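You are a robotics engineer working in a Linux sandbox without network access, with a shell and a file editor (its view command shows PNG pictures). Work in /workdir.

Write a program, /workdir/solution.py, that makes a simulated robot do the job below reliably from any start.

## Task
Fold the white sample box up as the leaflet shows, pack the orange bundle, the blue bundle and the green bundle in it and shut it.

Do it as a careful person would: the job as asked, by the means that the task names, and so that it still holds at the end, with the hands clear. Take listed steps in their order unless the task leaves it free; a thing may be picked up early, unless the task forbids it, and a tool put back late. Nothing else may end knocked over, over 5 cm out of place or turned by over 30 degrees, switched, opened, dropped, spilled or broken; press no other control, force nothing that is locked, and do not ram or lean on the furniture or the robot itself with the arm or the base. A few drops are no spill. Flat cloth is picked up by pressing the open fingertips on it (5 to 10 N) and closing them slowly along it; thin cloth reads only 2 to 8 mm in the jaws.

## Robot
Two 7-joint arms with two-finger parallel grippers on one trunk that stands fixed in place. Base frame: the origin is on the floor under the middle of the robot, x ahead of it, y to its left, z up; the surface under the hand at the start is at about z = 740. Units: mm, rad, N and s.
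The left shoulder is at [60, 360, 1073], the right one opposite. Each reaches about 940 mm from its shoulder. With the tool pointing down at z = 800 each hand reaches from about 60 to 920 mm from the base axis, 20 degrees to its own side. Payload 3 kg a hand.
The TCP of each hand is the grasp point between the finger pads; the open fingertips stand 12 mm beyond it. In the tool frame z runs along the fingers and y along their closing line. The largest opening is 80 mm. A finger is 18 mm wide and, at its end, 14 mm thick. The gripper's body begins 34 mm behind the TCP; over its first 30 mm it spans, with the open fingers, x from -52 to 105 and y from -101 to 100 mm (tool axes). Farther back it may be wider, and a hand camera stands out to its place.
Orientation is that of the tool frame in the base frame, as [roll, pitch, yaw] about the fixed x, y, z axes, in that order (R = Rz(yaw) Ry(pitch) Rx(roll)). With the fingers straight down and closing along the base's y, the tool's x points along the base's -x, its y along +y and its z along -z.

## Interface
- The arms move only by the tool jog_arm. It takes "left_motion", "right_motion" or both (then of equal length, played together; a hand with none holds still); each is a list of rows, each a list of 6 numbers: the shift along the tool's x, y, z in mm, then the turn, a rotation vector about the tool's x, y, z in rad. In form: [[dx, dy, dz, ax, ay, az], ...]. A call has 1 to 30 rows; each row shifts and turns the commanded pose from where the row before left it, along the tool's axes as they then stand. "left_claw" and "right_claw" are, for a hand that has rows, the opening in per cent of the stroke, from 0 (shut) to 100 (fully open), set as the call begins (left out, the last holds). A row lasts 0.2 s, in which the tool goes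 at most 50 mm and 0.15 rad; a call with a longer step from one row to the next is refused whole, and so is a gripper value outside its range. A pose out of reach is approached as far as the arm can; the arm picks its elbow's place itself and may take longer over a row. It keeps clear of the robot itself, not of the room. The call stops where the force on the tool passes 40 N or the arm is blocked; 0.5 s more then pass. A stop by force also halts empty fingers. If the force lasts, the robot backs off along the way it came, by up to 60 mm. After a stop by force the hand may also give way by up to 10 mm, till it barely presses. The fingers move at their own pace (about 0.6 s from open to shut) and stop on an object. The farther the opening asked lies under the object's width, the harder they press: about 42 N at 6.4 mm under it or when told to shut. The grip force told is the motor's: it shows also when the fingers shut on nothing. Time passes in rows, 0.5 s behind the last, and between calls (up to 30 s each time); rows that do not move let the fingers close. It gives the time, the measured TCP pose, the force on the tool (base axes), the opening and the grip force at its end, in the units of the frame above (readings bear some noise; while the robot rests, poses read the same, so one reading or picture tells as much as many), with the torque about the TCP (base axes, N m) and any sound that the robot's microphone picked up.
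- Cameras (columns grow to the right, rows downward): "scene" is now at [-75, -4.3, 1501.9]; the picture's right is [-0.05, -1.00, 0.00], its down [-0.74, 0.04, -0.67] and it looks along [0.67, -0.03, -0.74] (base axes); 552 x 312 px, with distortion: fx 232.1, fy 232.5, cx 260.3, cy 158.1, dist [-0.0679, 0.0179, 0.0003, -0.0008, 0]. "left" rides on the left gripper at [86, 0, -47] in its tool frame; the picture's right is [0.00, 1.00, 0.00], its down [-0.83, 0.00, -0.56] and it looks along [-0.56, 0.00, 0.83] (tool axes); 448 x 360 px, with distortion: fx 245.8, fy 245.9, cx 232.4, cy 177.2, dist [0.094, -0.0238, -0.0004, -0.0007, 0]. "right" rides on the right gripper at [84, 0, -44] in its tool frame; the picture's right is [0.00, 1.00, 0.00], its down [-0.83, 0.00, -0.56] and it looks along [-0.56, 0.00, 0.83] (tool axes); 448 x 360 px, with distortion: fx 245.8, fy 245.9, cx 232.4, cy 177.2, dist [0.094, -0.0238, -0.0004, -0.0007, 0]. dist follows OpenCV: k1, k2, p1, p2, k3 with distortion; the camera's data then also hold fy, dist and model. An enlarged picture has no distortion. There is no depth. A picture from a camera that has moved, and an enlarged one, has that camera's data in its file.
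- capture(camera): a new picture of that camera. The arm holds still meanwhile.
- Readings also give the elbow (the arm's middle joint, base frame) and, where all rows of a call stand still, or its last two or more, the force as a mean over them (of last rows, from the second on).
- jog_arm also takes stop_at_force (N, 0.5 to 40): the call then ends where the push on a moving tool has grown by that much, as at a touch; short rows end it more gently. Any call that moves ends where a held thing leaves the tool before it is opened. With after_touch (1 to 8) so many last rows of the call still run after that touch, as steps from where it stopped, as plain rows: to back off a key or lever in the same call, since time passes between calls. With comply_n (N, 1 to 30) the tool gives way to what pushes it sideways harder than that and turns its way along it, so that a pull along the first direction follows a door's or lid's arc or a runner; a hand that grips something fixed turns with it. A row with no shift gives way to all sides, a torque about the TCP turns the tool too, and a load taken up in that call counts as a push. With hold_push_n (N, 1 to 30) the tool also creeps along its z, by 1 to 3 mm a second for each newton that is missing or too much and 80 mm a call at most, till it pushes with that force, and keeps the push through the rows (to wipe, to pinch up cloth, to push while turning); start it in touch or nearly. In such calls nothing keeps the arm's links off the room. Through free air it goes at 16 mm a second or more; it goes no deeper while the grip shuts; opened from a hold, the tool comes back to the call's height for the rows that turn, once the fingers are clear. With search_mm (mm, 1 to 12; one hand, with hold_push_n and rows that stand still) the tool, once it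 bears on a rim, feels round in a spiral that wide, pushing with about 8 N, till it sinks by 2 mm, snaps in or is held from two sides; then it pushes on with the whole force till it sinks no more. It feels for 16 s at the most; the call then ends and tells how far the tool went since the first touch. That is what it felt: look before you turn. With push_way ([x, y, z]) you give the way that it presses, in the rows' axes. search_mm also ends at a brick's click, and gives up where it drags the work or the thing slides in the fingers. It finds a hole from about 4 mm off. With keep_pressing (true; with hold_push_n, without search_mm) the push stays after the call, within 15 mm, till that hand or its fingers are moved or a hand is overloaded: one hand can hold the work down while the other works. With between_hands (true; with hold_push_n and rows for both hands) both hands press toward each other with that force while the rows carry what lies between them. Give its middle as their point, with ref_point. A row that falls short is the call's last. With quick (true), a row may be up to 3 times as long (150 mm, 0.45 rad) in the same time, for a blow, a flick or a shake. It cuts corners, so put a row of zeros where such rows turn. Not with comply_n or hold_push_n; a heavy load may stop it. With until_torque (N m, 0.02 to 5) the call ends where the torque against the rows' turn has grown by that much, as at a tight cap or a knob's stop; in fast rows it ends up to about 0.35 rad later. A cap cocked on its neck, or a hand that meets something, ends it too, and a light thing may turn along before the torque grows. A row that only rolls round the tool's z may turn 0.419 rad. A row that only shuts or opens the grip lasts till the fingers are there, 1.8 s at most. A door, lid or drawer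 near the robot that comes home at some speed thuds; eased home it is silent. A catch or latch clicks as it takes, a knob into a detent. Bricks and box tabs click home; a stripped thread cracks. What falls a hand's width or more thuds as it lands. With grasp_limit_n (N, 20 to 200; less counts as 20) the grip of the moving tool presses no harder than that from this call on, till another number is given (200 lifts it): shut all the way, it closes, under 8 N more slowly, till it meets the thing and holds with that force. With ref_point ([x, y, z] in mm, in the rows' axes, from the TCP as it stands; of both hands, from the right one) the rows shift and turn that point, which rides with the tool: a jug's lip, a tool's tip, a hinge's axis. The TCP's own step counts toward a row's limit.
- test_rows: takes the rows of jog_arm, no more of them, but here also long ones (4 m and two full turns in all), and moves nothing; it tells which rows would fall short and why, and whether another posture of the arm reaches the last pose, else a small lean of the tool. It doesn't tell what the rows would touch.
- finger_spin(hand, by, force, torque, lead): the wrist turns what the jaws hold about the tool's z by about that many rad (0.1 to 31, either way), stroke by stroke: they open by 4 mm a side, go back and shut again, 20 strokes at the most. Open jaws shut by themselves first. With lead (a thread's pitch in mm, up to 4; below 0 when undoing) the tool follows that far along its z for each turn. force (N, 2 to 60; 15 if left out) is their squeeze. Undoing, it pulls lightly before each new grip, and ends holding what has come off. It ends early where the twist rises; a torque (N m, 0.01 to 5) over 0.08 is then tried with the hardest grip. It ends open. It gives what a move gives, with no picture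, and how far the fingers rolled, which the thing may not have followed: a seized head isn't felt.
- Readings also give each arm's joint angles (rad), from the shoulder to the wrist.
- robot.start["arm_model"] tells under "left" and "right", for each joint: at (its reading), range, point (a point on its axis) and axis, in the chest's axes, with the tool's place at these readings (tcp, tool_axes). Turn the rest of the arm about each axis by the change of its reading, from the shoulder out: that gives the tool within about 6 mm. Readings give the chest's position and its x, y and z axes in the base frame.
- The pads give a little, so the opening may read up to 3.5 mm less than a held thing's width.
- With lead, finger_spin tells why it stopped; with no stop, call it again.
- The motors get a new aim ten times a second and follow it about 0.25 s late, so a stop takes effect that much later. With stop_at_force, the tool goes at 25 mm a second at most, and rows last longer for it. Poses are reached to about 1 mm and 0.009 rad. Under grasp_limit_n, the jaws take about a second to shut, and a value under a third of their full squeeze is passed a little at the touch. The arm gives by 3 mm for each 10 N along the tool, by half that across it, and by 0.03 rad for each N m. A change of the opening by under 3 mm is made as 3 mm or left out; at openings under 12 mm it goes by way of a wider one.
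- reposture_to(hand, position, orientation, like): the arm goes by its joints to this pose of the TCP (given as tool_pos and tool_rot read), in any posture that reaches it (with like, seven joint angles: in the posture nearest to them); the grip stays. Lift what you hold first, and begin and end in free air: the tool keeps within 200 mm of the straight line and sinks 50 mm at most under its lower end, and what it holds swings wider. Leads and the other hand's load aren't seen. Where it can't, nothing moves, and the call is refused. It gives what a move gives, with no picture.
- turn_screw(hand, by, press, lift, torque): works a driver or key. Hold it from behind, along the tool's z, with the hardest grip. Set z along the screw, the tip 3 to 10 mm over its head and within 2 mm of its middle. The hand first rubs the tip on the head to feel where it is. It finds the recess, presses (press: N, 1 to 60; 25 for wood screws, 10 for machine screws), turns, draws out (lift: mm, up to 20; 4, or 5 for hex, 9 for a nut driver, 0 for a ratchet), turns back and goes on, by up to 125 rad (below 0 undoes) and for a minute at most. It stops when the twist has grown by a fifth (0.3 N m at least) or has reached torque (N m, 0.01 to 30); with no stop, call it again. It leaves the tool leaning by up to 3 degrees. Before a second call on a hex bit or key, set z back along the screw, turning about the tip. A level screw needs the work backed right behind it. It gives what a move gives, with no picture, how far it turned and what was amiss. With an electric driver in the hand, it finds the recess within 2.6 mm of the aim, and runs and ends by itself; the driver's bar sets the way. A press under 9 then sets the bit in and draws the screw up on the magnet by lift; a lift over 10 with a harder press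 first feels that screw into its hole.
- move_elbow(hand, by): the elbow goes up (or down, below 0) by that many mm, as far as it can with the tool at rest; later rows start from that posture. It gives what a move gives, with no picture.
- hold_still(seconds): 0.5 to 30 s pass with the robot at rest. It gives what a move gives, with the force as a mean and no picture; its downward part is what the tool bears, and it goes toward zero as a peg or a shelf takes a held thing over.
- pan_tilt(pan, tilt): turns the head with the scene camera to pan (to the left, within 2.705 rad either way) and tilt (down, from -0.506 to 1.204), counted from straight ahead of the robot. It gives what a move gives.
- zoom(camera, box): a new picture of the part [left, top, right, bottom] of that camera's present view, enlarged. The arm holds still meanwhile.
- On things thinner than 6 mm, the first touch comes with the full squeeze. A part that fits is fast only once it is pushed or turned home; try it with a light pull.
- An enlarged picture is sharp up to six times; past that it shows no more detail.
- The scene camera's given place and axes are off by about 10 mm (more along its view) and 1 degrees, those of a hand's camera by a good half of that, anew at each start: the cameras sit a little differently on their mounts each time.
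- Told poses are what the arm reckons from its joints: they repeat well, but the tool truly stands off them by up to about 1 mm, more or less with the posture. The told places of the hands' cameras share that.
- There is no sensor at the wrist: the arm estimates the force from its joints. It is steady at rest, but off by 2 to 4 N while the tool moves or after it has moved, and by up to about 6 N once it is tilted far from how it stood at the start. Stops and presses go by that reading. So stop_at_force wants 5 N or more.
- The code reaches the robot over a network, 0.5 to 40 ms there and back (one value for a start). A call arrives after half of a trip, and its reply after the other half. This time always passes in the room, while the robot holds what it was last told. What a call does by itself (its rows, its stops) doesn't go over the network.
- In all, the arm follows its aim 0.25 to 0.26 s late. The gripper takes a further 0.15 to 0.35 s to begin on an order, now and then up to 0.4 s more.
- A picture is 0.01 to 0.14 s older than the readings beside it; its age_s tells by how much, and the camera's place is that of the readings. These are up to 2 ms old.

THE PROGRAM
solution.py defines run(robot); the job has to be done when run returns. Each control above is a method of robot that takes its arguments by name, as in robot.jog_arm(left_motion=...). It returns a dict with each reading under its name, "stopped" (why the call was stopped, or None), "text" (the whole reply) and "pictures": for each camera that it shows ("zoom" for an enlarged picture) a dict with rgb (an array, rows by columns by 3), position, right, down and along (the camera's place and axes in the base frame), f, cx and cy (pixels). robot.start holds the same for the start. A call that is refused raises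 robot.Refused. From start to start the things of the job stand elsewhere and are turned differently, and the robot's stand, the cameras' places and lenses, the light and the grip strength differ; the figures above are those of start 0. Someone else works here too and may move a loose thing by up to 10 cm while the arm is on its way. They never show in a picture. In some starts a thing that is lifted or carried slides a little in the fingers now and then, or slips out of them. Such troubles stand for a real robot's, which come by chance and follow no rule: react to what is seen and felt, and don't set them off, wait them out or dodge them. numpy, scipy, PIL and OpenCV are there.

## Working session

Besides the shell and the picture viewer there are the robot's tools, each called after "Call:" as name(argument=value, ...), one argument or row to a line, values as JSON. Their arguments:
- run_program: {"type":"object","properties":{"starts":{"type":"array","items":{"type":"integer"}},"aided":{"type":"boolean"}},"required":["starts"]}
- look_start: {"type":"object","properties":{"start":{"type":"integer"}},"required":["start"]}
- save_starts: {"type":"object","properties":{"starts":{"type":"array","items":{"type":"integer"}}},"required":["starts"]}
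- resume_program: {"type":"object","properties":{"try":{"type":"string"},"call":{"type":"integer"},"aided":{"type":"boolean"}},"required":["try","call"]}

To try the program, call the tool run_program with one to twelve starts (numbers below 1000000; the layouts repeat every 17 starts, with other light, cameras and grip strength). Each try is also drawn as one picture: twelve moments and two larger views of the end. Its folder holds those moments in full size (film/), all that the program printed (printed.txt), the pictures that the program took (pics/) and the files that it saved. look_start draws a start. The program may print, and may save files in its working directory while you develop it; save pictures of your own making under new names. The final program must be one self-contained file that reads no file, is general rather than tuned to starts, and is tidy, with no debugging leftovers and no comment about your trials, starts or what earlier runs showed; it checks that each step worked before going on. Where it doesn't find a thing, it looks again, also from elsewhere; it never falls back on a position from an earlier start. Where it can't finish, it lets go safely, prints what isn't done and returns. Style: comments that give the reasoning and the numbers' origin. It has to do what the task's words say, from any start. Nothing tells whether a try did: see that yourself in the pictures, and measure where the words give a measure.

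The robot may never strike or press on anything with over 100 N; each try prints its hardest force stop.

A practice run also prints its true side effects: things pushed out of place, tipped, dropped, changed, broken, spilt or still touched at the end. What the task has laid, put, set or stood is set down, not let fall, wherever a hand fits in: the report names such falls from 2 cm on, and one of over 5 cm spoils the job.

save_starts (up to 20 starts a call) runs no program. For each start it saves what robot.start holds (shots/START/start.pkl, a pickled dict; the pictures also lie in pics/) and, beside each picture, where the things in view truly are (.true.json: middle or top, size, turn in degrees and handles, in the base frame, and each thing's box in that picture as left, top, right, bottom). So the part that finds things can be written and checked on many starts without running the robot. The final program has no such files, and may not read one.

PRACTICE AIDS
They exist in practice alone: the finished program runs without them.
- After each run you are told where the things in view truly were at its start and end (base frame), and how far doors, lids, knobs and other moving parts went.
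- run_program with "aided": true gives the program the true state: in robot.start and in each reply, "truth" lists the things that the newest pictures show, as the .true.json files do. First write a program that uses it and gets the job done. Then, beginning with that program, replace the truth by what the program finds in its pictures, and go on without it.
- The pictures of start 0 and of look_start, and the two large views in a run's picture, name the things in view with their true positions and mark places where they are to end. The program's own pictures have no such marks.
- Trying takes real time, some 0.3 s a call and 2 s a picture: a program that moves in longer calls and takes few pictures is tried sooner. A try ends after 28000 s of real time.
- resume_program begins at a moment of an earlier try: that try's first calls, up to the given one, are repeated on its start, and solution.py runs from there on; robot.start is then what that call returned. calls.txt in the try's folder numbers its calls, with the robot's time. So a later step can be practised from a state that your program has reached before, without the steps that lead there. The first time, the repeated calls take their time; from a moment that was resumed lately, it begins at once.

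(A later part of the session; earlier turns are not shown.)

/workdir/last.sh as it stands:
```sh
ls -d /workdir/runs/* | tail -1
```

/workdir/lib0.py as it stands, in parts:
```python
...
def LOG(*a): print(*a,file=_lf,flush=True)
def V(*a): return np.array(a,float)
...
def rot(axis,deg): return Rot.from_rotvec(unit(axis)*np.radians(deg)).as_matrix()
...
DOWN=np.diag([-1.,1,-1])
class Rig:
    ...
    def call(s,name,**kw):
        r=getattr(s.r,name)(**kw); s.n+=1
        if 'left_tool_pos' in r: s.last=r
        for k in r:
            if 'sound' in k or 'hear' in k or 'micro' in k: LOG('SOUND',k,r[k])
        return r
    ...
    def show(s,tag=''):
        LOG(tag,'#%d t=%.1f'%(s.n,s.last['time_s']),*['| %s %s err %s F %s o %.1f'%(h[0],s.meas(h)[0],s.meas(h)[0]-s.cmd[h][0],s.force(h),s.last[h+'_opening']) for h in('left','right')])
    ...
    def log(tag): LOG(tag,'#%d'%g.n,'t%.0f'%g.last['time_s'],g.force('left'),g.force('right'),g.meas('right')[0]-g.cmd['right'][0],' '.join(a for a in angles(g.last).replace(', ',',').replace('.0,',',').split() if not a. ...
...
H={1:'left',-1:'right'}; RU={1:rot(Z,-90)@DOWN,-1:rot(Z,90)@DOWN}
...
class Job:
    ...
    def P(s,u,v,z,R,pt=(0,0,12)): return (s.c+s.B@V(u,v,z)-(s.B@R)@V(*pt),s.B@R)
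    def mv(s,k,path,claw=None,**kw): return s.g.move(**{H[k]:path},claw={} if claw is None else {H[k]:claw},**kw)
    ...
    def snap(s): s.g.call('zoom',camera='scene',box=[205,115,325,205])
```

View /workdir/v/a.png

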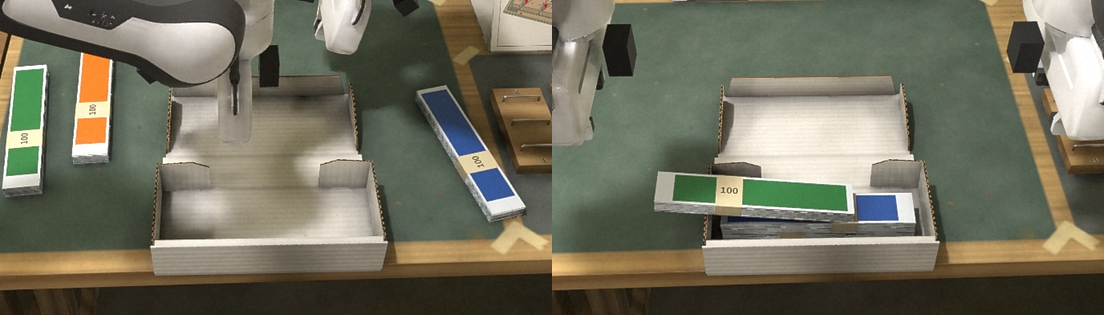

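```bash
cd /workdir && ls && cat lib0.py && cat st.py && cat st2.py && cat exp.py
```

```text
boxmodel.py
chk.py
exp.py
fake.py
last.sh
lib0.py
mont.py
ortho.py
pics
runs
shots
solution.py
st.py
st2.py
st_old.py
start0
v
import time, json
import numpy as np
from scipy.spatial.transform import Rotation as Rot
np.set_printoptions(precision=1,suppress=True,linewidth=200)
_lf=open('log.txt','w')
def LOG(*a): print(*a,file=_lf,flush=True)
def V(*a): return np.array(a,float)
def unit(v): v=np.asarray(v,float); return v/np.linalg.norm(v)
def rot(axis,deg): return Rot.from_rotvec(unit(axis)*np.radians(deg)).as_matrix()
X,Y,Z=np.eye(3)
DOWN=np.diag([-1.,1,-1])
class Rig:
    def __init__(s,robot):
        s.r=robot; s.last=robot.start; s.cmd={}; s.n=0
        for h in('left','right'): s.cmd[h]=s.meas(h)
    def meas(s,h): return np.array(s.last[h+'_tool_pos'],float),Rot.from_euler('xyz',s.last[h+'_tool_rot']).as_matrix()
    def force(s,h): return np.array(s.last[h+'_wrist_force'],float)
    def call(s,name,**kw):
        r=getattr(s.r,name)(**kw); s.n+=1
        if 'left_tool_pos' in r: s.last=r
        for k in r:
            if 'sound' in k or 'hear' in k or 'micro' in k: LOG('SOUND',k,r[k])
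        return r
    def move(s,left=None,right=None,step=30,turn=0.12,claw={},hold=0,**kw):
        paths={h:(p if isinstance(p,list) else [p]) for h,p in(('left',left),('right',right)) if p is not None}
        rows={h:[] for h in paths}; poses={h:[] for h in paths}
        cur={h:s.cmd[h] for h in paths}
        for k in range(max(map(len,paths.values()))):
            tg={h:paths[h][min(k,len(paths[h])-1)] for h in paths}
            tg={h:(np.array(t[0],float),cur[h][1] if t[1] is None else t[1]) for h,t in tg.items()}
            n=1
            for h in paths:
                n=max(n,int(np.ceil(np.linalg.norm(tg[h][0]-cur[h][0])/step)),int(np.ceil(Rot.from_matrix(cur[h][1].T@tg[h][1]).magnitude()/turn)))
            for h in paths:
                p0,R0=cur[h]; w=Rot.from_matrix(R0.T@tg[h][1]).as_rotvec(); p,R=p0,R0
                for i in range(1,n+1):
                    p1=p0+(tg[h][0]-p0)*i/n; R1=R0@Rot.from_rotvec(w*i/n).as_matrix()
                    rows[h].append([*map(float,R.T@(p1-p)),*map(float,w/n)]); poses[h].append((p1,R1)); p,R=p1,R1
                cur[h]=tg[h]
        for h in paths:
            rows[h]+=[[0.]*6]*hold; poses[h]+=[cur[h]]*hold
        N=len(next(iter(rows.values())))
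        a=0
        while a<N:
            args={h+'_motion':rows[h][a:a+30] for h in paths}
            if a==0: args.update({h+'_claw':v for h,v in claw.items()})
            r=s.call('jog_arm',**args,**kw)
            if r['stopped']:
                LOG('STOP',r['stopped'][:110])
                for h in paths: s.cmd[h]=s.meas(h)
                if 'held thing' in r['stopped']:
                    k=min(a+int(r['stopped'].split('row ')[1].split()[0]),N-1)
                    return s.move(**{h:poses[h][k:] for h in paths},step=step,turn=turn,**kw)
                return r
            for h in paths: s.cmd[h]=poses[h][min(a+29,N-1)]
            a+=30
        return r
    def go(s,left=None,right=None,claw={},step=50,turn=.15):
        for k in range(2):
            r=s.move(left,right,step=step,turn=turn,claw=claw)
            bad=[h for h,p in(('left',left),('right',right)) if p is not None and np.linalg.norm(s.meas(h)[0]-s.cmd[h][0])>3.5]
            if not bad: break
            for h in bad:
                LOG('RESYNC',h,s.meas(h)[0]-s.cmd[h][0],[l for l in r['text'].split('\n') if 'reach' in l or 'short' in l]); s.cmd[h]=s.meas(h)
            left,right=[(p[-1] if isinstance(p,list) else p) for p in(left,right)]
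        return r
    def show(s,tag=''):
        LOG(tag,'#%d t=%.1f'%(s.n,s.last['time_s']),*['| %s %s err %s F %s o %.1f'%(h[0],s.meas(h)[0],s.meas(h)[0]-s.cmd[h][0],s.force(h),s.last[h+'_opening']) for h in('left','right')])
SH={'right front ear':'RF','right back ear':'RB','left front ear':'LF','left back ear':'LB','right side':'RS','left side':'LS','front wall':'FW','wall top':'WT','inner wall':'IW','back wall':'BW','lid':'LID','lid flap':'TK','right lid wing':'RW','left lid wing':'LW'}
def angles(r):
    out={}
    for t in r.get('truth') or []:
        n=t['name']
        if n=='white sample box': out['box']=(t['centre'],t['yaw'],t['tilt'])
        elif n[17:] in SH: out[SH[n[17:]]]=t['now']
    return ' '.join('%s=%s'%kv for kv in sorted(out.items()))
def boxframe(r):
    t=[t for t in r['truth'] if t['name']=='white sample box'][0]
    return V(t['centre'][0],t['centre'][1],740),rot(Z,t['yaw']+90)
def mklog(g):
    def log(tag): LOG(tag,'#%d'%g.n,'t%.0f'%g.last['time_s'],g.force('left'),g.force('right'),g.meas('right')[0]-g.cmd['right'][0],' '.join(a for a in angles(g.last).replace(', ',',').replace('.0,',',').split() if not a.endswith(('=0.0','=-0.0'))))
    return log
H={1:'left',-1:'right'}; RU={1:rot(Z,-90)@DOWN,-1:rot(Z,90)@DOWN}
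sind=lambda a:np.sin(np.radians(a)); cosd=lambda a:np.cos(np.radians(a))
class Job:
    def __init__(s,robot):
        s.g=Rig(robot); s.log=mklog(s.g); s.frame()
    def frame(s,du=0,dv=0): s.c,s.B=boxframe(s.g.last)
    def P(s,u,v,z,R,pt=(0,0,12)): return (s.c+s.B@V(u,v,z)-(s.B@R)@V(*pt),s.B@R)
    def mv(s,k,path,claw=None,**kw): return s.g.move(**{H[k]:path},claw={} if claw is None else {H[k]:claw},**kw)
    def press(s,k,n=25): s.mv(k,s.g.cmd[H[k]],hold=3,hold_push_n=n,keep_pressing=True)
    def up(s,k,d=40):
        h=H[k]; s.g.cmd[h]=s.g.meas(h); s.mv(k,(s.g.cmd[h][0]+V(0,0,d),None),hold=1); s.g.cmd[h]=s.g.meas(h)
    def wait(s,t): s.g.call('hold_still',seconds=t)
    def snap(s): s.g.call('zoom',camera='scene',box=[205,115,325,205])
def elbows(j):
    g=j.g
    g.move(left=(V(570,170,900),RU[1]),right=(V(570,-220,900),RU[-1]),step=50,turn=.15)
    for h in('left','right'): g.call('move_elbow',hand=h,by=-80)
def hold(j,s,u,v,n=25,z=3):
    j.mv(s,[j.P(u,v,z+d,RU[s]) for d in(5,1,-3)]); j.press(s,n); j.log('press')
def side(j,s,top=158,hold_s=8):
    g=j.g; P=j.P
    R,pt,push=DOWN,(0,-s*13.5,12),4
    g.move(**{H[-s]:P(0,-s*80,90,RU[-s]),H[s]:P(0,s*186,90,R,pt)},claw={H[-s]:100,H[s]:0},step=50,turn=0.15)
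    g.move(**{H[-s]:P(0,-s*80,20,RU[-s]),H[s]:P(0,s*186,8,R,pt)})
    hold(j,-s,0,-s*80)
    j.mv(s,[P(0,s*186,0,R,pt),P(0,s*(180-push),0,R,pt)],step=4)
    j.mv(s,[P(0,s*(126.3+(53.7-push)*cosd(a)),51*sind(a),R,pt) for a in (2,5,9,14,20,27,34,41,48,56)]); j.log('56')
    def at(b,r=42): return P(0,s*(126.3+r*cosd(b)+1.5*sind(b)),1.5+r*sind(b)-1.5*cosd(b),R,pt)
    arc=[at(b) for b in (90,105,120,131,141,150,top)]
    j.mv(s,arc,step=10); j.log('over')
    j.wait(hold_s); j.log('held')
    j.mv(s,arc[::-1]+[P(0,s*150,45,R,pt),P(0,s*150,90,R,pt)],step=12); j.log('off')
    j.up(-s,85)
def ears(j,s,top=152,hold_s=5,gap=6,E0=-28,S=89):
    g=j.g; P=j.P
    w=V(0,s*cosd(S),sind(S)); n=V(0,-s*sind(S),cosd(S))
    def fork(e,E,r=44,h=28,dz=0):
        d=e*cosd(E)*X+sind(E)*n
        R=np.column_stack([-d,np.cross(w,d),-w])
        return P(*(V(e*58.5,s*126.3,1.5)+(h+dz)*w+r*d),R)
    g.move(**{H[-s]:P(178,-s*60,90,RU[-s]),H[s]:P(0,s*150,110,RU[s])},claw={H[-s]:70,H[s]:45},step=50,turn=0.15)
    hold(j,-s,178,-s*60,20)
    for e in (-1,1):
        j.mv(s,[fork(e,E0,dz=55),fork(e,E0)],claw=45,turn=.15); 
        j.mv(s,fork(e,E0),claw=gap/.8,hold=3); j.log('in')
        j.mv(s,[fork(e,E) for E in np.arange(E0+7.5,top,7.5)]+[fork(e,top)],turn=.15); j.log('top')
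        j.wait(hold_s)
        j.mv(s,[fork(e,E) for E in np.linspace(top,85,10)[1:]],turn=.15); j.log('back')
        j.mv(s,[fork(e,85)]*3+[fork(e,85,dz=55)],claw=30); j.log('off')
    j.up(-s,90)
def dirv(a): return V(-cosd(a),sind(a))
def st(j,t):
    g=j.g; j.log(t); p,Rr=g.meas('right'); LOG('        o',g.last['right_opening'],g.last['right_finger_force'],'tip',j.B.T@(p+Rr[:,2]*12-j.c))
def front(j,v=-70,o=40):
    g=j.g; P=j.P
    R=lambda l:rot(Y,-l)@RU[-1]
    C=lambda u,z,d=0:P(u,v,z,R(45),(0,-o/2-13.5,12-d))
    A=lambda z,l,o=o,u=-63.4:P(u,v,z,R(l),(0,o/2,12))
    root=lambda F,W:V(-61.4,1.5)+52.9*dirv(F)+7*dirv(F+W)
    def edge(F,b):
        return root(F,b/2)+53.4*dirv(F+b)+1.5*dirv(F+b-90)
    def under(F,b,d=12):
        D=F+b
        return C(*edge(F,b),d) if D<45 else C(*(edge(F,b)-d*dirv(D)))
    first=under(-4,0)
    off=lambda p,u,z:(p[0]+j.B@V(u,0,z),p[1])
    g.move(left=P(66,25,90,RU[1]),right=off(first,-45,110),claw={'left':100,'right':o/.8},step=50,turn=.15)
    g.move(left=P(66,25,20,RU[1]),right=off(first,-45,0)); hold(j,1,66,25)
    j.mv(-1,first,step=15); j.log('under')
    for F,b in((3,3),(10,7),(20,9),(32,9),(45,9),(60,9),(75,9)):
        j.mv(-1,under(F,b),step=12); j.log('F%d'%F)
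    j.mv(-1,[under(60,6),under(45,3),under(28,0)],step=12); j.log('F28')
    j.up(1,25); j.mv(1,P(115,25,20,RU[1])); hold(j,1,115,25)
    for u,z in((-138,64),(-108,89),(-70,97),(-52,96),(-39,91),(-25,78)):
        j.mv(-1,C(u,z),step=12); j.log('C%d'%u)
    for z,l in((38,35),(32,30),(26,30),(20,30)):
        j.mv(-1,A(z,l,u=-65),step=8); j.log('z%d l%d'%(z,l))
    j.snap()
    def K(z,l,o):
        return P(-63.2,v,z+15.5,R(l),(0,o/2,12-15.5))
    j.mv(-1,A(18,15,34),claw=34/.8,step=3,turn=.06); st(j,'o34')
    j.mv(-1,A(17,0,30),claw=30/.8,step=3,turn=.06); st(j,'o30')
    j.mv(-1,K(18,-12,30),step=3,turn=.06); st(j,'l-12')
    j.mv(-1,K(17,-12,24),claw=0,step=3,hold=3); st(j,'shut')
    for l in(-8,-4,0):
        j.mv(-1,K(16,l,g.last['right_opening']),step=1,turn=.03,hold=1); st(j,'l%d'%l)
    for l in (-8,-16,-24):
        j.mv(-1,K(16,l,g.last['right_opening']),step=1,turn=.04,hold=1); st(j,'l%d'%l)
    j.mv(-1,g.cmd['right'],claw=45,hold=4); g.cmd['right']=g.meas('right'); st(j,'open')
    j.mv(-1,[K(20,0,30),K(100,0,30)]); j.up(1,90); st(j,'off'); j.snap()
def drag(j,du,dv=0):
    g=j.g; P=j.P
    g.go(left=P(-58,0,110,RU[1]),right=P(0,-260,130,RU[-1]),claw={'left':35})
    j.mv(1,P(-58,0,25,RU[1])); j.mv(1,P(-58,0,25,RU[1]),claw=0,hold=4); j.log('pinch')
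    j.mv(1,P(-58+du,dv,25,RU[1]),step=15); j.log('dragged')
    j.mv(1,P(-58+du,dv,25,RU[1]),claw=35,hold=3); g.go(left=P(-58+du,dv,110,RU[1]))
def wing(j,s,top=165,hold_s=8,u=178):
    g=j.g; P=j.P
    R,pt,push=DOWN,(0,-s*13.5,12),4
    L=40.0; h=122.3
    g.move(**{H[-s]:P(170,-s*70,90,RU[-s]),H[s]:P(u,s*(h+L+6),90,R,pt)},claw={H[-s]:70,H[s]:0},step=50,turn=0.15)
    g.move(**{H[-s]:P(170,-s*70,20,RU[-s]),H[s]:P(u,s*(h+L+6),8,R,pt)})
    hold(j,-s,170,-s*70)
    j.mv(s,[P(u,s*(h+L+6),0,R,pt),P(u,s*(h+L-push),0,R,pt)],step=4); j.log('edge')
    j.mv(s,[P(u,s*(h+(L-push)*cosd(a)),(L-3)*sind(a),R,pt) for a in (2,5,9,14,20,27,34,41,48,56)]); j.log('56')
    def at(b,r=30): return P(u,s*(h+r*cosd(b)+1.5*sind(b)),1.5+r*sind(b)-1.5*cosd(b),R,pt)
    arc=[at(b) for b in (90,105,120,135,150,top)]
    j.mv(s,arc,step=10); j.log('over')
    j.wait(hold_s); j.log('held')
    j.mv(s,arc[::-1]+[P(u,s*140,35,R,pt),P(u,s*140,90,R,pt)],step=12); j.log('off')
    j.up(-s,85)
def tuck(j,top=175,hold_s=8,v=-60):
    g=j.g; P=j.P
    R,pt=rot(X,15)@RU[-1],(6,13.5,12)
    L=45.5; h=227.5
    g.go(left=P(157,35,90,RU[1]),right=P(h+L+6,v,60,R,pt),claw={'left':100,'right':0})
    g.go(left=P(157,35,20,RU[1]),right=P(h+L+6,v,8,R,pt))
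    hold(j,1,157,35,30)
    j.mv(-1,[P(h+L+6,v,0,R,pt),P(h+L-2,v,0,R,pt)],step=4); j.log('edge')
    j.mv(-1,P(h+L-5,v,0,R,pt),step=4); j.log('edge')
    push=8
    j.mv(-1,P(h+L-push,v,0,R,pt),step=4); j.log('edge')
    for aa in((2,5),(9,14),(20,27),(34,41),(48,56)):
        j.mv(-1,[P(h+L*cosd(a)-push*max(0,1-a/80),v,(L-3)*sind(a),R,pt) for a in aa]); j.log('a%d'%aa[1])
    def at(b,r=35): return P(h+r*cosd(b)+1.5*sind(b),v,1.5+r*sind(b)-1.5*cosd(b),R,pt)
    j.mv(-1,P(h+14,v,35,R,pt),step=10); j.log('70'); j.wait(3)
    j.mv(-1,[P(h+45,v,20,R,pt)],step=10); j.log('back')
    j.up(1,25); j.mv(1,P(120,35,20,RU[1])); hold(j,1,120,35,30)
    v=-90
    j.mv(-1,[P(h+45,v,20,R,pt),P(h+20,v,30,R,pt)],step=10)
    arc=[at(b) for b in (90,105,120,135,150,165) if b<top]+[at(top)]
    j.mv(-1,arc,step=10); j.log('over')
    j.wait(hold_s); j.log('held')
    j.mv(-1,arc[::-1]+[P(h+30,v,40,R,pt),P(h+30,v,70,R,pt)],step=12); j.log('off')
    j.up(1,85)
def pack(j):
    g=j.g; P=j.P
    g.go(left=P(0,230,200,RU[1]),right=P(0,-230,200,RU[-1]),claw={'left':100,'right':100})
    T={t['name']:t for t in g.call('capture',camera='scene')['truth']}
    for i,name in enumerate(('orange','blue','green')):
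        t=T.get(name+' bundle') or j.T0[name+' bundle']; s=1 if t['centre'][1]>j.c[1] else -1
        R=rot(Z,(t['yaw']+90)%180-90)@DOWN; p=V(*t['centre'][:2],740+6+12)
        j.mv(s,(p+V(0,0,120),R),claw=80,step=50,turn=.15); j.mv(s,(p,R))
        r=j.mv(s,(p,R),claw=0,hold=5,grasp_limit_n=25); LOG(name,r[H[s]+'_opening'])
        j.mv(s,(p+V(0,0,110),R)); z=max(3+16*i+6,12)
        j.mv(s,P(4,0,120,RU[s]),step=40); j.mv(s,[P(4,0,z+10,RU[s]),P(4,0,z,RU[s])],step=15); j.log('set')
        j.mv(s,P(4,0,z,RU[s]),claw=56/.8,hold=3,grasp_limit_n=200)
        r=j.mv(s,[P(4,0,120,RU[s]),P(0,s*230,200,RU[s])],step=50)
        LOG([(t['name'],t['centre'],t['yaw']) for t in r['truth'] if 'bundle' in t['name']])
def run(robot):
    j=Job(robot); g=j.g
    j.T0={'orange bundle':dict(centre=[721,168],yaw=3),'green bundle':dict(centre=[671,251],yaw=5),'blue bundle':dict(centre=[612,-315],yaw=14)}
    j.frame(); tuck(j); j.snap()
    j.frame(); pack(j); j.snap()
```

```bash
cd /workdir && ls runs | tail -5 && D=$(./last.sh) && echo $D && ls $D && tail -50 $D/calls.txt && cat $D/log.txt | tail -30; cat boxmodel.py; cat fake.py; cat chk.py
```

```text
027_start0
028_start0
029_start0
030_start0
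031_start0
/workdir/runs/031_start0
calls.txt
film
film.png
log.txt
pics
printed.txt
solution.py
126 279.3 s jog_arm
127 280.6 s jog_arm
128 282.0 s jog_arm
129 282.7 s jog_arm
130 283.5 s jog_arm
131 284.4 s jog_arm
132 285.3 s jog_arm
133 286.3 s jog_arm
134 287.2 s jog_arm
135 288.2 s jog_arm
136 289.0 s jog_arm
137 292.5 s hold_still
138 294.6 s jog_arm
139 295.5 s jog_arm
140 296.5 s jog_arm
141 297.6 s jog_arm
142 299.0 s jog_arm
143 300.7 s jog_arm
144 302.8 s jog_arm
145 311.4 s hold_still
146 314.5 s jog_arm
147 315.8 s jog_arm
148 315.9 s zoom
149 318.6 s jog_arm
150 318.6 s capture
151 322.1 s jog_arm
152 323.4 s jog_arm
153 326.2 s jog_arm
154 328.3 s jog_arm
155 331.6 s jog_arm
156 333.7 s jog_arm
157 335.5 s jog_arm
158 337.6 s jog_arm
159 340.8 s jog_arm
160 342.1 s jog_arm
161 344.7 s jog_arm
162 346.0 s jog_arm
163 348.9 s jog_arm
164 350.8 s jog_arm
165 352.4 s jog_arm
166 354.3 s jog_arm
167 357.2 s jog_arm
168 358.7 s jog_arm
169 361.3 s jog_arm
170 362.6 s jog_arm
171 365.9 s jog_arm
172 367.7 s jog_arm
173 370.1 s jog_arm
174 372.0 s jog_arm
175 372.0 s zoom
press #4 t281 [-9.6  8.  31.4] [ 0.1  0.6 -0.3] [-0.8  0.7  1.2] FW=89.5 IW=95.5 LB=86.0 LS=90.6 LW=96.3 RB=85.6 RW=95.3 TK=0.1 WT=83.7 box=([500,-53,742.0],-90,0)
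edge #5 t282 [-9.8  7.9 31.6] [6.4 1.6 1.4] [ 1.2 -0.2  1.3] FW=89.5 IW=95.5 LB=86.0 LS=90.6 LW=96.3 RB=85.6 RW=95.3 TK=0.2 WT=83.7 box=([500,-53,742.0],-90,0)
edge #6 t283 [-10.6   7.   31.3] [12.8  2.7 -0.4] [ 3.  -1.2  2.3] FW=89.5 IW=95.5 LB=86.0 LS=90.6 LW=96.3 RB=85.6 RW=95.3 TK=1.3 WT=83.7 box=([500,-53,742.0],-90,0)
edge #7 t284 [-13.6   6.2  31.2] [15.9  1.9 -0.4] [ 4.1 -2.7  2.7] FW=89.5 IW=95.5 LB=86.0 LS=90.6 LW=96.3 RB=85.6 RW=95.3 TK=1.5 WT=83.7 box=([499,-52,742.0],-91,0)
a5 #8 t284 [-13.2   6.2  30.8] [13.1  0.2 -1.8] [ 3.9 -2.6  1.6] FW=89.5 IW=95.5 LB=86.0 LS=90.6 LW=96.3 RB=85.6 RW=95.3 TK=4.8 WT=83.7 box=([498,-52,742.0],-91,0)
a14 #9 t285 [-13.    6.2  30.4] [10.9 -1.1 -2.8] [ 2.9 -2.8  0.2] FW=89.5 IW=95.5 LB=86.0 LS=90.6 LW=96.3 RB=85.6 RW=95.3 TK=11.9 WT=83.7 box=([498,-52,742.0],-91,0)
a27 #10 t286 [-13.2   6.5  30.7] [ 9.5 -0.2 -3.1] [ 2.8 -2.7 -0.2] FW=89.5 IW=95.5 LB=86.0 LS=90.6 LW=96.3 RB=85.6 RW=95.3 TK=23.4 WT=83.7 box=([498,-52,742.0],-91,0)
a41 #11 t287 [-13.1   6.6  30.8] [ 8.7 -1.  -1.7] [ 2.1 -2.5  0.8] FW=89.5 IW=95.5 LB=86.0 LS=90.6 LW=96.3 RB=85.6 RW=95.3 TK=37.3 WT=83.7 box=([498,-52,742.0],-91,0)
a56 #12 t288 [-12.8   6.1  30. ] [6.9 0.5 0.1] [ 1.6 -2.   1.7] FW=89.5 IW=95.5 LB=86.0 LS=90.6 LW=96.3 RB=85.6 RW=95.3 TK=51.1 WT=83.7 box=([499,-52,742.0],-91,0)
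70 #13 t289 [-12.6   5.8  30.1] [9.9 0.5 5.6] [ 2.7 -2.   5.7] FW=89.5 IW=95.5 LB=86.0 LS=90.6 LW=96.3 RB=85.6 RW=95.3 TK=62.0 WT=83.7 box=([499,-52,742.0],-91,0)
back #15 t295 [-11.    5.3  29.8] [-2.2  3.  -0.2] [ 1.1 -0.4  0.9] FW=89.5 IW=95.5 LB=86.0 LS=90.6 LW=96.3 RB=85.6 RW=95.3 TK=28.5 WT=83.7 box=([499,-52,742.0],-91,0)
press #19 t299 [-7.8  8.2 31.7] [-2.2  3.6  0.2] [ 0.8 -0.3  0.3] FW=89.5 IW=95.5 LB=86.0 LS=90.6 LW=96.3 RB=85.6 RW=95.3 TK=28.5 WT=83.7 box=([499,-52,741.0],-91,0)
over #21 t303 [-7.1  7.6 31.1] [-3.2  1.7  5.5] [0.  0.  2.2] FW=89.5 IW=95.5 LB=86.0 LS=90.6 LW=96.3 RB=85.6 RW=95.3 TK=171.4 WT=83.7 box=([499,-52,741.0],-91,0)
held #22 t311 [-6.3  7.2 30.7] [-2.5  1.9  5. ] [ 0.2 -0.1  2. ] FW=89.5 IW=95.5 LB=86.0 LS=90.6 LW=96.3 RB=85.5 RW=95.3 TK=171.9 WT=83.7 box=([499,-53,741.0],-91,0)
off #23 t314 [-6.4  7.3 30.6] [-1.2  1.7 -0.7] [ 0.6 -0.4 -0.2] FW=89.5 IW=95.5 LB=86.0 LS=90.6 LW=96.3 RB=85.5 RW=95.3 TK=102.7 WT=83.7 box=([499,-53,741.0],-91,0)
orange 43.5
set #33 t334 [-2.   0.5  1.6] [-1.7  0.   0.1] [1.3 0.6 1. ] FW=89.5 IW=95.5 LB=86.0 LS=90.6 LW=96.3 RB=85.5 RS=90.3 RW=95.3 WT=83.7 box=([499,-52,742.0],-91,0)
[('orange bundle', [504.0, -53.0, 751.0], -91.0), ('blue bundle', [612.0, -315.0, 748.0], 14.0), ('green bundle', [671.0, 251.0, 748.0], 5.0)]
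blue 43.5
set #41 t351 [-1.7  0.1  1.1] [0.2 1.8 1.8] [ 0.2 -0.1  0.7] FW=89.5 IW=95.5 LB=86.0 LS=90.6 LW=96.3 RB=85.5 RS=90.3 RW=95.3 WT=83.7 box=([499,-52,741.0],-91,0)
[('orange bundle', [504.0, -53.0, 751.0], -91.0), ('blue bundle', [503.0, -52.0, 767.0], 89.0), ('green bundle', [671.0, 251.0, 748.0], 5.0)]
green 43.7
set #49 t368 [-1.4  1.1 10.8] [-0.6  1.8  0.3] [0.1 0.5 0.9] FW=89.5 IW=95.5 LB=86.0 LS=90.6 LW=96.3 RB=85.5 RS=90.3 RW=95.3 WT=83.7 box=([499,-52,741.0],-91,0)
[('orange bundle', [504.0, -53.0, 751.0], -91.0), ('blue bundle', [503.0, -52.0, 767.0], 89.0), ('green bundle', [505.0, 19.0, 796.0], -91.0)]
# panel: parent, hinge point (flat u,v), hinge axis (u,v) such that + folds up, outline (flat u,v)
def _sym(p): return p+[(u,-v) for u,v in p[::-1]]
PANELS={'floor':(None,None,None,_sym([(-61.4,126.3),(61.4,126.3)])),
 'FW':('floor',(-61.4,0),(0,1),_sym([(-114.3,127.5),(-61.4,127.5)])),
 'WT':('FW',(-114.3,0),(0,1),_sym([(-121.3,123),(-114.3,123)])),
 'IW':('WT',(-121.3,0),(0,1),_sym([(-171.5,120.5),(-121.3,123)])),
 'BW':('floor',(61.4,0),(0,-1),_sym([(61.4,126.3),(114.5,126.3)])),
 'LID':('BW',(114.5,0),(0,-1),_sym([(114.5,122.3),(227.5,122.3)])),
 'TK':('LID',(227.5,0),(0,-1),_sym([(227.5,117),(273,105.5)]))}
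for _s,_n in((1,'L'),(-1,'R')):
    _m=lambda p:[(u,_s*v) for u,v in p]
    PANELS[_n+'S']=('floor',(0,_s*126.3),(_s,0),_m([(-58.5,126.3),(58.5,126.3),(58.5,179.5),(-58.5,179.5)]))
    PANELS[_n+'W']=('LID',(0,_s*122.3),(_s,0),_m([(121,122.3),(221,122.3),(208,157),(185,162),(160,160),(140,150),(126,138)]))
    for _e,_k in((-1,'F'),(1,'B')):
        PANELS[_n+_k]=(_n+'S',(_e*58.5,0),(0,-_e),_m([(_e*58.5,129),(_e*118,129),(_e*118,167),(_e*98,177),(_e*58.5,177)]))
def panel_frames(A):
    F={}
    for n,(par,pt,ax,_) in PANELS.items():
        if par is None: F[n]=(np.eye(3),V(0,0,1.5)); continue
        R,t=F[par]; r=rot(V(*ax,0),A.get(n,0)); p=V(*pt,0); F[n]=(R@r,t+R@(p-r@p))
    return F
def cloud(A,c,B,step=8):
    import cv2
    F=panel_frames(A); P=[];N=[]
    for n,(_,_,_,o) in PANELS.items():
        o=np.array(o,np.float32); pts=[a+(b-a)*t for a,b in zip(o,np.roll(o,1,0)) for t in np.linspace(0,1,int(np.linalg.norm(b-a)/step)+2)]
        pts+=[(u,v) for u in np.arange(o[:,0].min(),o[:,0].max(),20) for v in np.arange(o[:,1].min(),o[:,1].max(),20) if cv2.pointPolygonTest(o,(float(u),float(v)),False)>0]
        p=np.c_[np.array(pts),np.zeros(len(pts))]; P.append((p@F[n][0].T+F[n][1])@B.T+c); N+=[n]*len(p)
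    return np.vstack(P),N
"""offline kinematic stand-in: reach, joint limits, arm-arm clearance"""
import numpy as np, pickle
from scipy.spatial.transform import Rotation as Rot
AM=pickle.load(open('/workdir/shots/0/start.pkl','rb'))['arm_model']
def rv(a,t):
    K=np.array([[0,-a[2],a[1]],[a[2],0,-a[0]],[-a[1],a[0],0]]); return np.eye(3)+np.sin(t)*K+(1-np.cos(t))*K@K
def fk(h,q):
    m=AM[h]; R=np.eye(3); p=np.array([0,0,1073.]); P=[];A=[]
    for i in range(7):
        a=np.array(m['axis'][i]); a/=np.linalg.norm(a); pt=np.array(m['point'][i]); P.append(R@pt+p); A.append(R@a)
        Ri=rv(a,q[i]-m['at'][i]); p=p+R@(pt-Ri@pt); R=R@Ri
    return R@np.array(m['tcp'])+p,R@Rot.from_matrix(np.array(m['tool_axes']).T).as_matrix(),np.array(P),np.array(A)
def jac(p,P,A): return np.vstack([np.cross(A,p-P).T/300,A.T])
def ik(h,q,p,R,n=12):
    lim=np.array(AM[h]['range']); q=q.copy()
    for _ in range(n):
        p0,R0,P,A=fk(h,q); e=np.r_[(p-p0)/300,Rot.from_matrix(R@R0.T).as_rotvec()]
        if np.abs(e).max()<3e-4: break
        J=jac(p0,P,A); W=np.ones(7)
        for k in range(2):
            Jw=J*W; dq=W*(Jw.T@np.linalg.solve(Jw@Jw.T+1e-3*np.eye(6),e))
            bad=((q+dq<lim[:,0])|(q+dq>lim[:,1]))
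            if not bad.any(): break
            W[bad]=0
        q=np.clip(q+np.clip(dq,-.3,.3),lim[:,0],lim[:,1])
    p0,R0,_,_=fk(h,q); return q,np.linalg.norm(p-p0)+300*Rot.from_matrix(R@R0.T).magnitude()
def spheres(h,q,op=80):
    p,R,P,A=fk(h,q); w=P[5]; b=A[5]*(-1 if h=='left' else 1); f=-A[4] if (P[3]-w)@A[4]<0 else A[4]
    C=[];N=[]
    def cap(name,a,c,r,r2=None):
        n=max(1,int(np.linalg.norm(c-a)/(r*.6)))
        for t in np.linspace(0,1,n+1): C.append(np.r_[a+(c-a)*t,r+((r2 or r)-r)*t]); N.append(name)
    T=lambda *v:p+R@np.array(v,float)
    cap('bulge',w,w+82*b,50,44); cap('bulge',w+85*b,w+70*b+150*f,38); cap('fore',w+190*f+15*b,w+380*f,58)
    cap('l6',w,T(0,0,-207),48); cap('l6',T(0,0,-140),T(0,0,-248),46)
    cap('nub',T(0,-80,-125),T(0,80,-125),28)
    for z in(-52,-72,-92): cap('body',T(0,-83,z),T(0,83,z),21)
    cap('black',T(-40,-6,-57),T(-40,-6,-74),14); cap('black',T(-40,6,-57),T(-40,6,-74),14)
    cap('cam',T(94,0,-60),T(94,0,-62),19); cap('bar',T(30,0,-95),T(85,0,-68),7)
    for s in(-1,1): cap('finger',T(0,s*(op/2+6.5),4),T(0,s*(op/2+6.5),-4),8); cap('finger',T(0,s*(op/2+9),-10),T(0,s*(op/2+16),-28),9)
    return np.array(C),N
class Fake:
    class Refused(Exception): pass
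    def __init__(s,start,box=None):
        s.q={h:np.array(start[h+'_joint angles'],float) for h in('left','right')}; s.op={'left':80,'right':80}; s.t=0
        s.cmd={h:fk(h,s.q[h])[:2] for h in s.q}; s.box=box; s.reset(); s.start=s.reply(); s.obst=None
    def reset(s): s.clr=(1e9,''); s.short={'left':0,'right':0}; s.low=(1e9,''); s.q4=9; s.lim=(9,''); s.xmax=0; s.bx=(1e9,'')
    def report(s):
        r='arms %3.0f %s | short %.0f %.0f | low %.0f %s | q4min %.2f | lim %.2f %s | xmax %.0f | box %.0f %s'%(*s.clr,s.short['left'],s.short['right'],*s.low,s.q4,*s.lim,s.xmax,*(s.bx if s.bx[0]<1e8 else (0,'-'))); s.reset(); return r
    def reply(s):
        r={'stopped':None,'text':'','time_s':s.t,'pictures':{}}
        for h in s.q:
            p,R,P,A=fk(h,s.q[h]); r.update({h+'_tool_pos':p,h+'_tool_rot':Rot.from_matrix(R).as_euler('xyz'),h+'_wrist_force':np.zeros(3),h+'_opening':s.op[h],h+'_joint angles':s.q[h],h+'_elbow':P[3],h+'_finger_force':0})
        if s.box is not None: r['truth']=[{'name':'white sample box','centre':[s.box[0],s.box[1],741.5],'yaw':s.box[2]-90,'tilt':0}]
        return r
    def check(s):
        (a,na),(b,nb)=[spheres(h,s.q[h],s.op[h]) for h in('left','right')]
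        d=np.linalg.norm(a[:,None,:3]-b[None,:,:3],axis=2)-a[:,None,3]-b[None,:,3]; i,j=np.unravel_index(d.argmin(),d.shape)
        s.clr=min(s.clr,(d[i,j],na[i]+'/'+nb[j]))
        for c,n,h in((a,na,'left'),(b,nb,'right')):
            z=c[:,2]-c[:,3]-740+1e3*(np.array(n)=='finger'); s.low=min(s.low,(z.min(),h[0]+n[z.argmin()])); s.q4=min(s.q4,s.q[h][3])
            lim=np.array(AM[h]['range']); m=np.minimum(s.q[h]-lim[:,0],lim[:,1]-s.q[h]); s.lim=min(s.lim,(m.min(),h[0]+str(m.argmin()+1))); s.xmax=max(s.xmax,(c[:,0]+c[:,3]).max())
            if s.obst is not None:
                pts,names=s.obst; d=np.linalg.norm(c[:,None,:3]-pts[None],axis=2)-c[:,3:]+1e3*(np.array(n)=='finger')[:,None]; i,j=np.unravel_index(d.argmin(),d.shape); s.bx=min(s.bx,(d[i,j],h[0]+n[i]+'/'+names[j]))
    def jog_arm(s,left_motion=None,right_motion=None,left_claw=None,right_claw=None,**kw):
        M={h:m for h,m in(('left',left_motion),('right',right_motion)) if m}
        for h,c in(('left',left_claw),('right',right_claw)):
            if c is not None: s.op[h]=c*.8
        n=len(next(iter(M.values())))
        for i in range(n):
            for h in M:
                p,R=s.cmd[h]; r=np.array(M[h][i]); s.cmd[h]=(p+R@r[:3],R@Rot.from_rotvec(r[3:]).as_matrix())
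                s.q[h],e=ik(h,s.q[h],*s.cmd[h]); s.short[h]=max(s.short[h],e)
            s.check()
        s.t+=.2*n+.5; return s.reply()
    def move_elbow(s,hand,by):
        z=fk(hand,s.q[hand])[2][3][2]+by; sg=1 if hand=='left' else -1
        for _ in range(200):
            p,R,P,A=fk(hand,s.q[hand])
            if (P[3][2]-z)*np.sign(by)>=0: break
            n=np.linalg.svd(jac(p,P,A))[2][-1]; n*=np.sign(n[2])*(-np.sign(by))
            s.q[hand],_=ik(hand,s.q[hand]+.02*n,*s.cmd[hand])
        s.t+=2; return s.reply()
    def hold_still(s,seconds): s.t+=seconds; return s.reply()
    def zoom(s,**k): return s.reply()
    def capture(s,**k): return s.reply()
import sys,pickle
exec(open('lib0.py').read().replace("'log.txt'","'/tmp/log.txt'"))
exec(open('boxmodel.py').read())
from fake import *
exec(open('st.py').read()); exec(open('st2.py').read()); exec(open('exp.py').read())
def mk(box=(571,-52,0)):
    f=Fake(pickle.load(open('shots/0/start.pkl','rb')),box); j=Job(f)
    j.log=lambda t:print('%-8s'%t,f.report()); return f,j
```

View /workdir/start0/pics/000_scene.png

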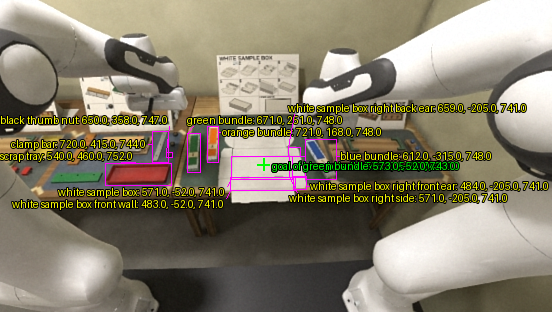

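```bash
cd /workdir && cat > exp.py <<'EOF'
def bl(g,tag):
    r=g.call('capture',camera='scene'); LOG(tag,[(t['name'],t['centre'],t['yaw']) for t in r['truth'] if 'bundle' in t['name'] and 'goal' not in t['name']])
    return {t['name']:t for t in r['truth']}
def run(robot):
    j=Job(robot); g=j.g; P=j.P
    t=bl(g,'start')['green bundle']; s=1; i=2
    R=rot(Z,(t['yaw']+90)%180-90)@DOWN; p=V(*t['centre'][:2],740+6+12)
    j.mv(s,(p+V(0,0,120),R),claw=80,step=50,turn=.15); t=bl(g,'above')['green bundle']; g.call('capture',camera='left')
    R=rot(Z,(t['yaw']+90)%180-90)@DOWN; p=V(*t['centre'][:2],740+6+12)
    j.mv(s,[(p+V(0,0,60),R),(p,R)]); bl(g,'down')
    r=j.mv(s,(p,R),claw=0,hold=5,grasp_limit_n=25); LOG(r[H[s]+'_opening']); bl(g,'shut')
    j.mv(s,(p+V(0,0,110),R)); z=max(3+16*i+6,12); bl(g,'lifted'); g.show(); g.call('capture',camera='left')
    j.mv(s,P(4,0,120,RU[s]),step=40); bl(g,'over'); g.show(); g.call('capture',camera='left')
    j.mv(s,[P(4,0,z+10,RU[s]),P(4,0,z,RU[s])],step=15); j.log('set')
    j.mv(s,P(4,0,z,RU[s]),claw=56/.8,hold=3,grasp_limit_n=200)
    r=j.mv(s,[P(4,0,120,RU[s]),P(0,s*230,200,RU[s])],step=50); bl(g,'end'); j.snap()
    LOG(json.dumps(g.call('capture',camera='scene')['truth'],indent=0).replace('\n',''))
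EOF
cat lib0.py st.py st2.py exp.py > solution.py
```

```text
(no output)
```

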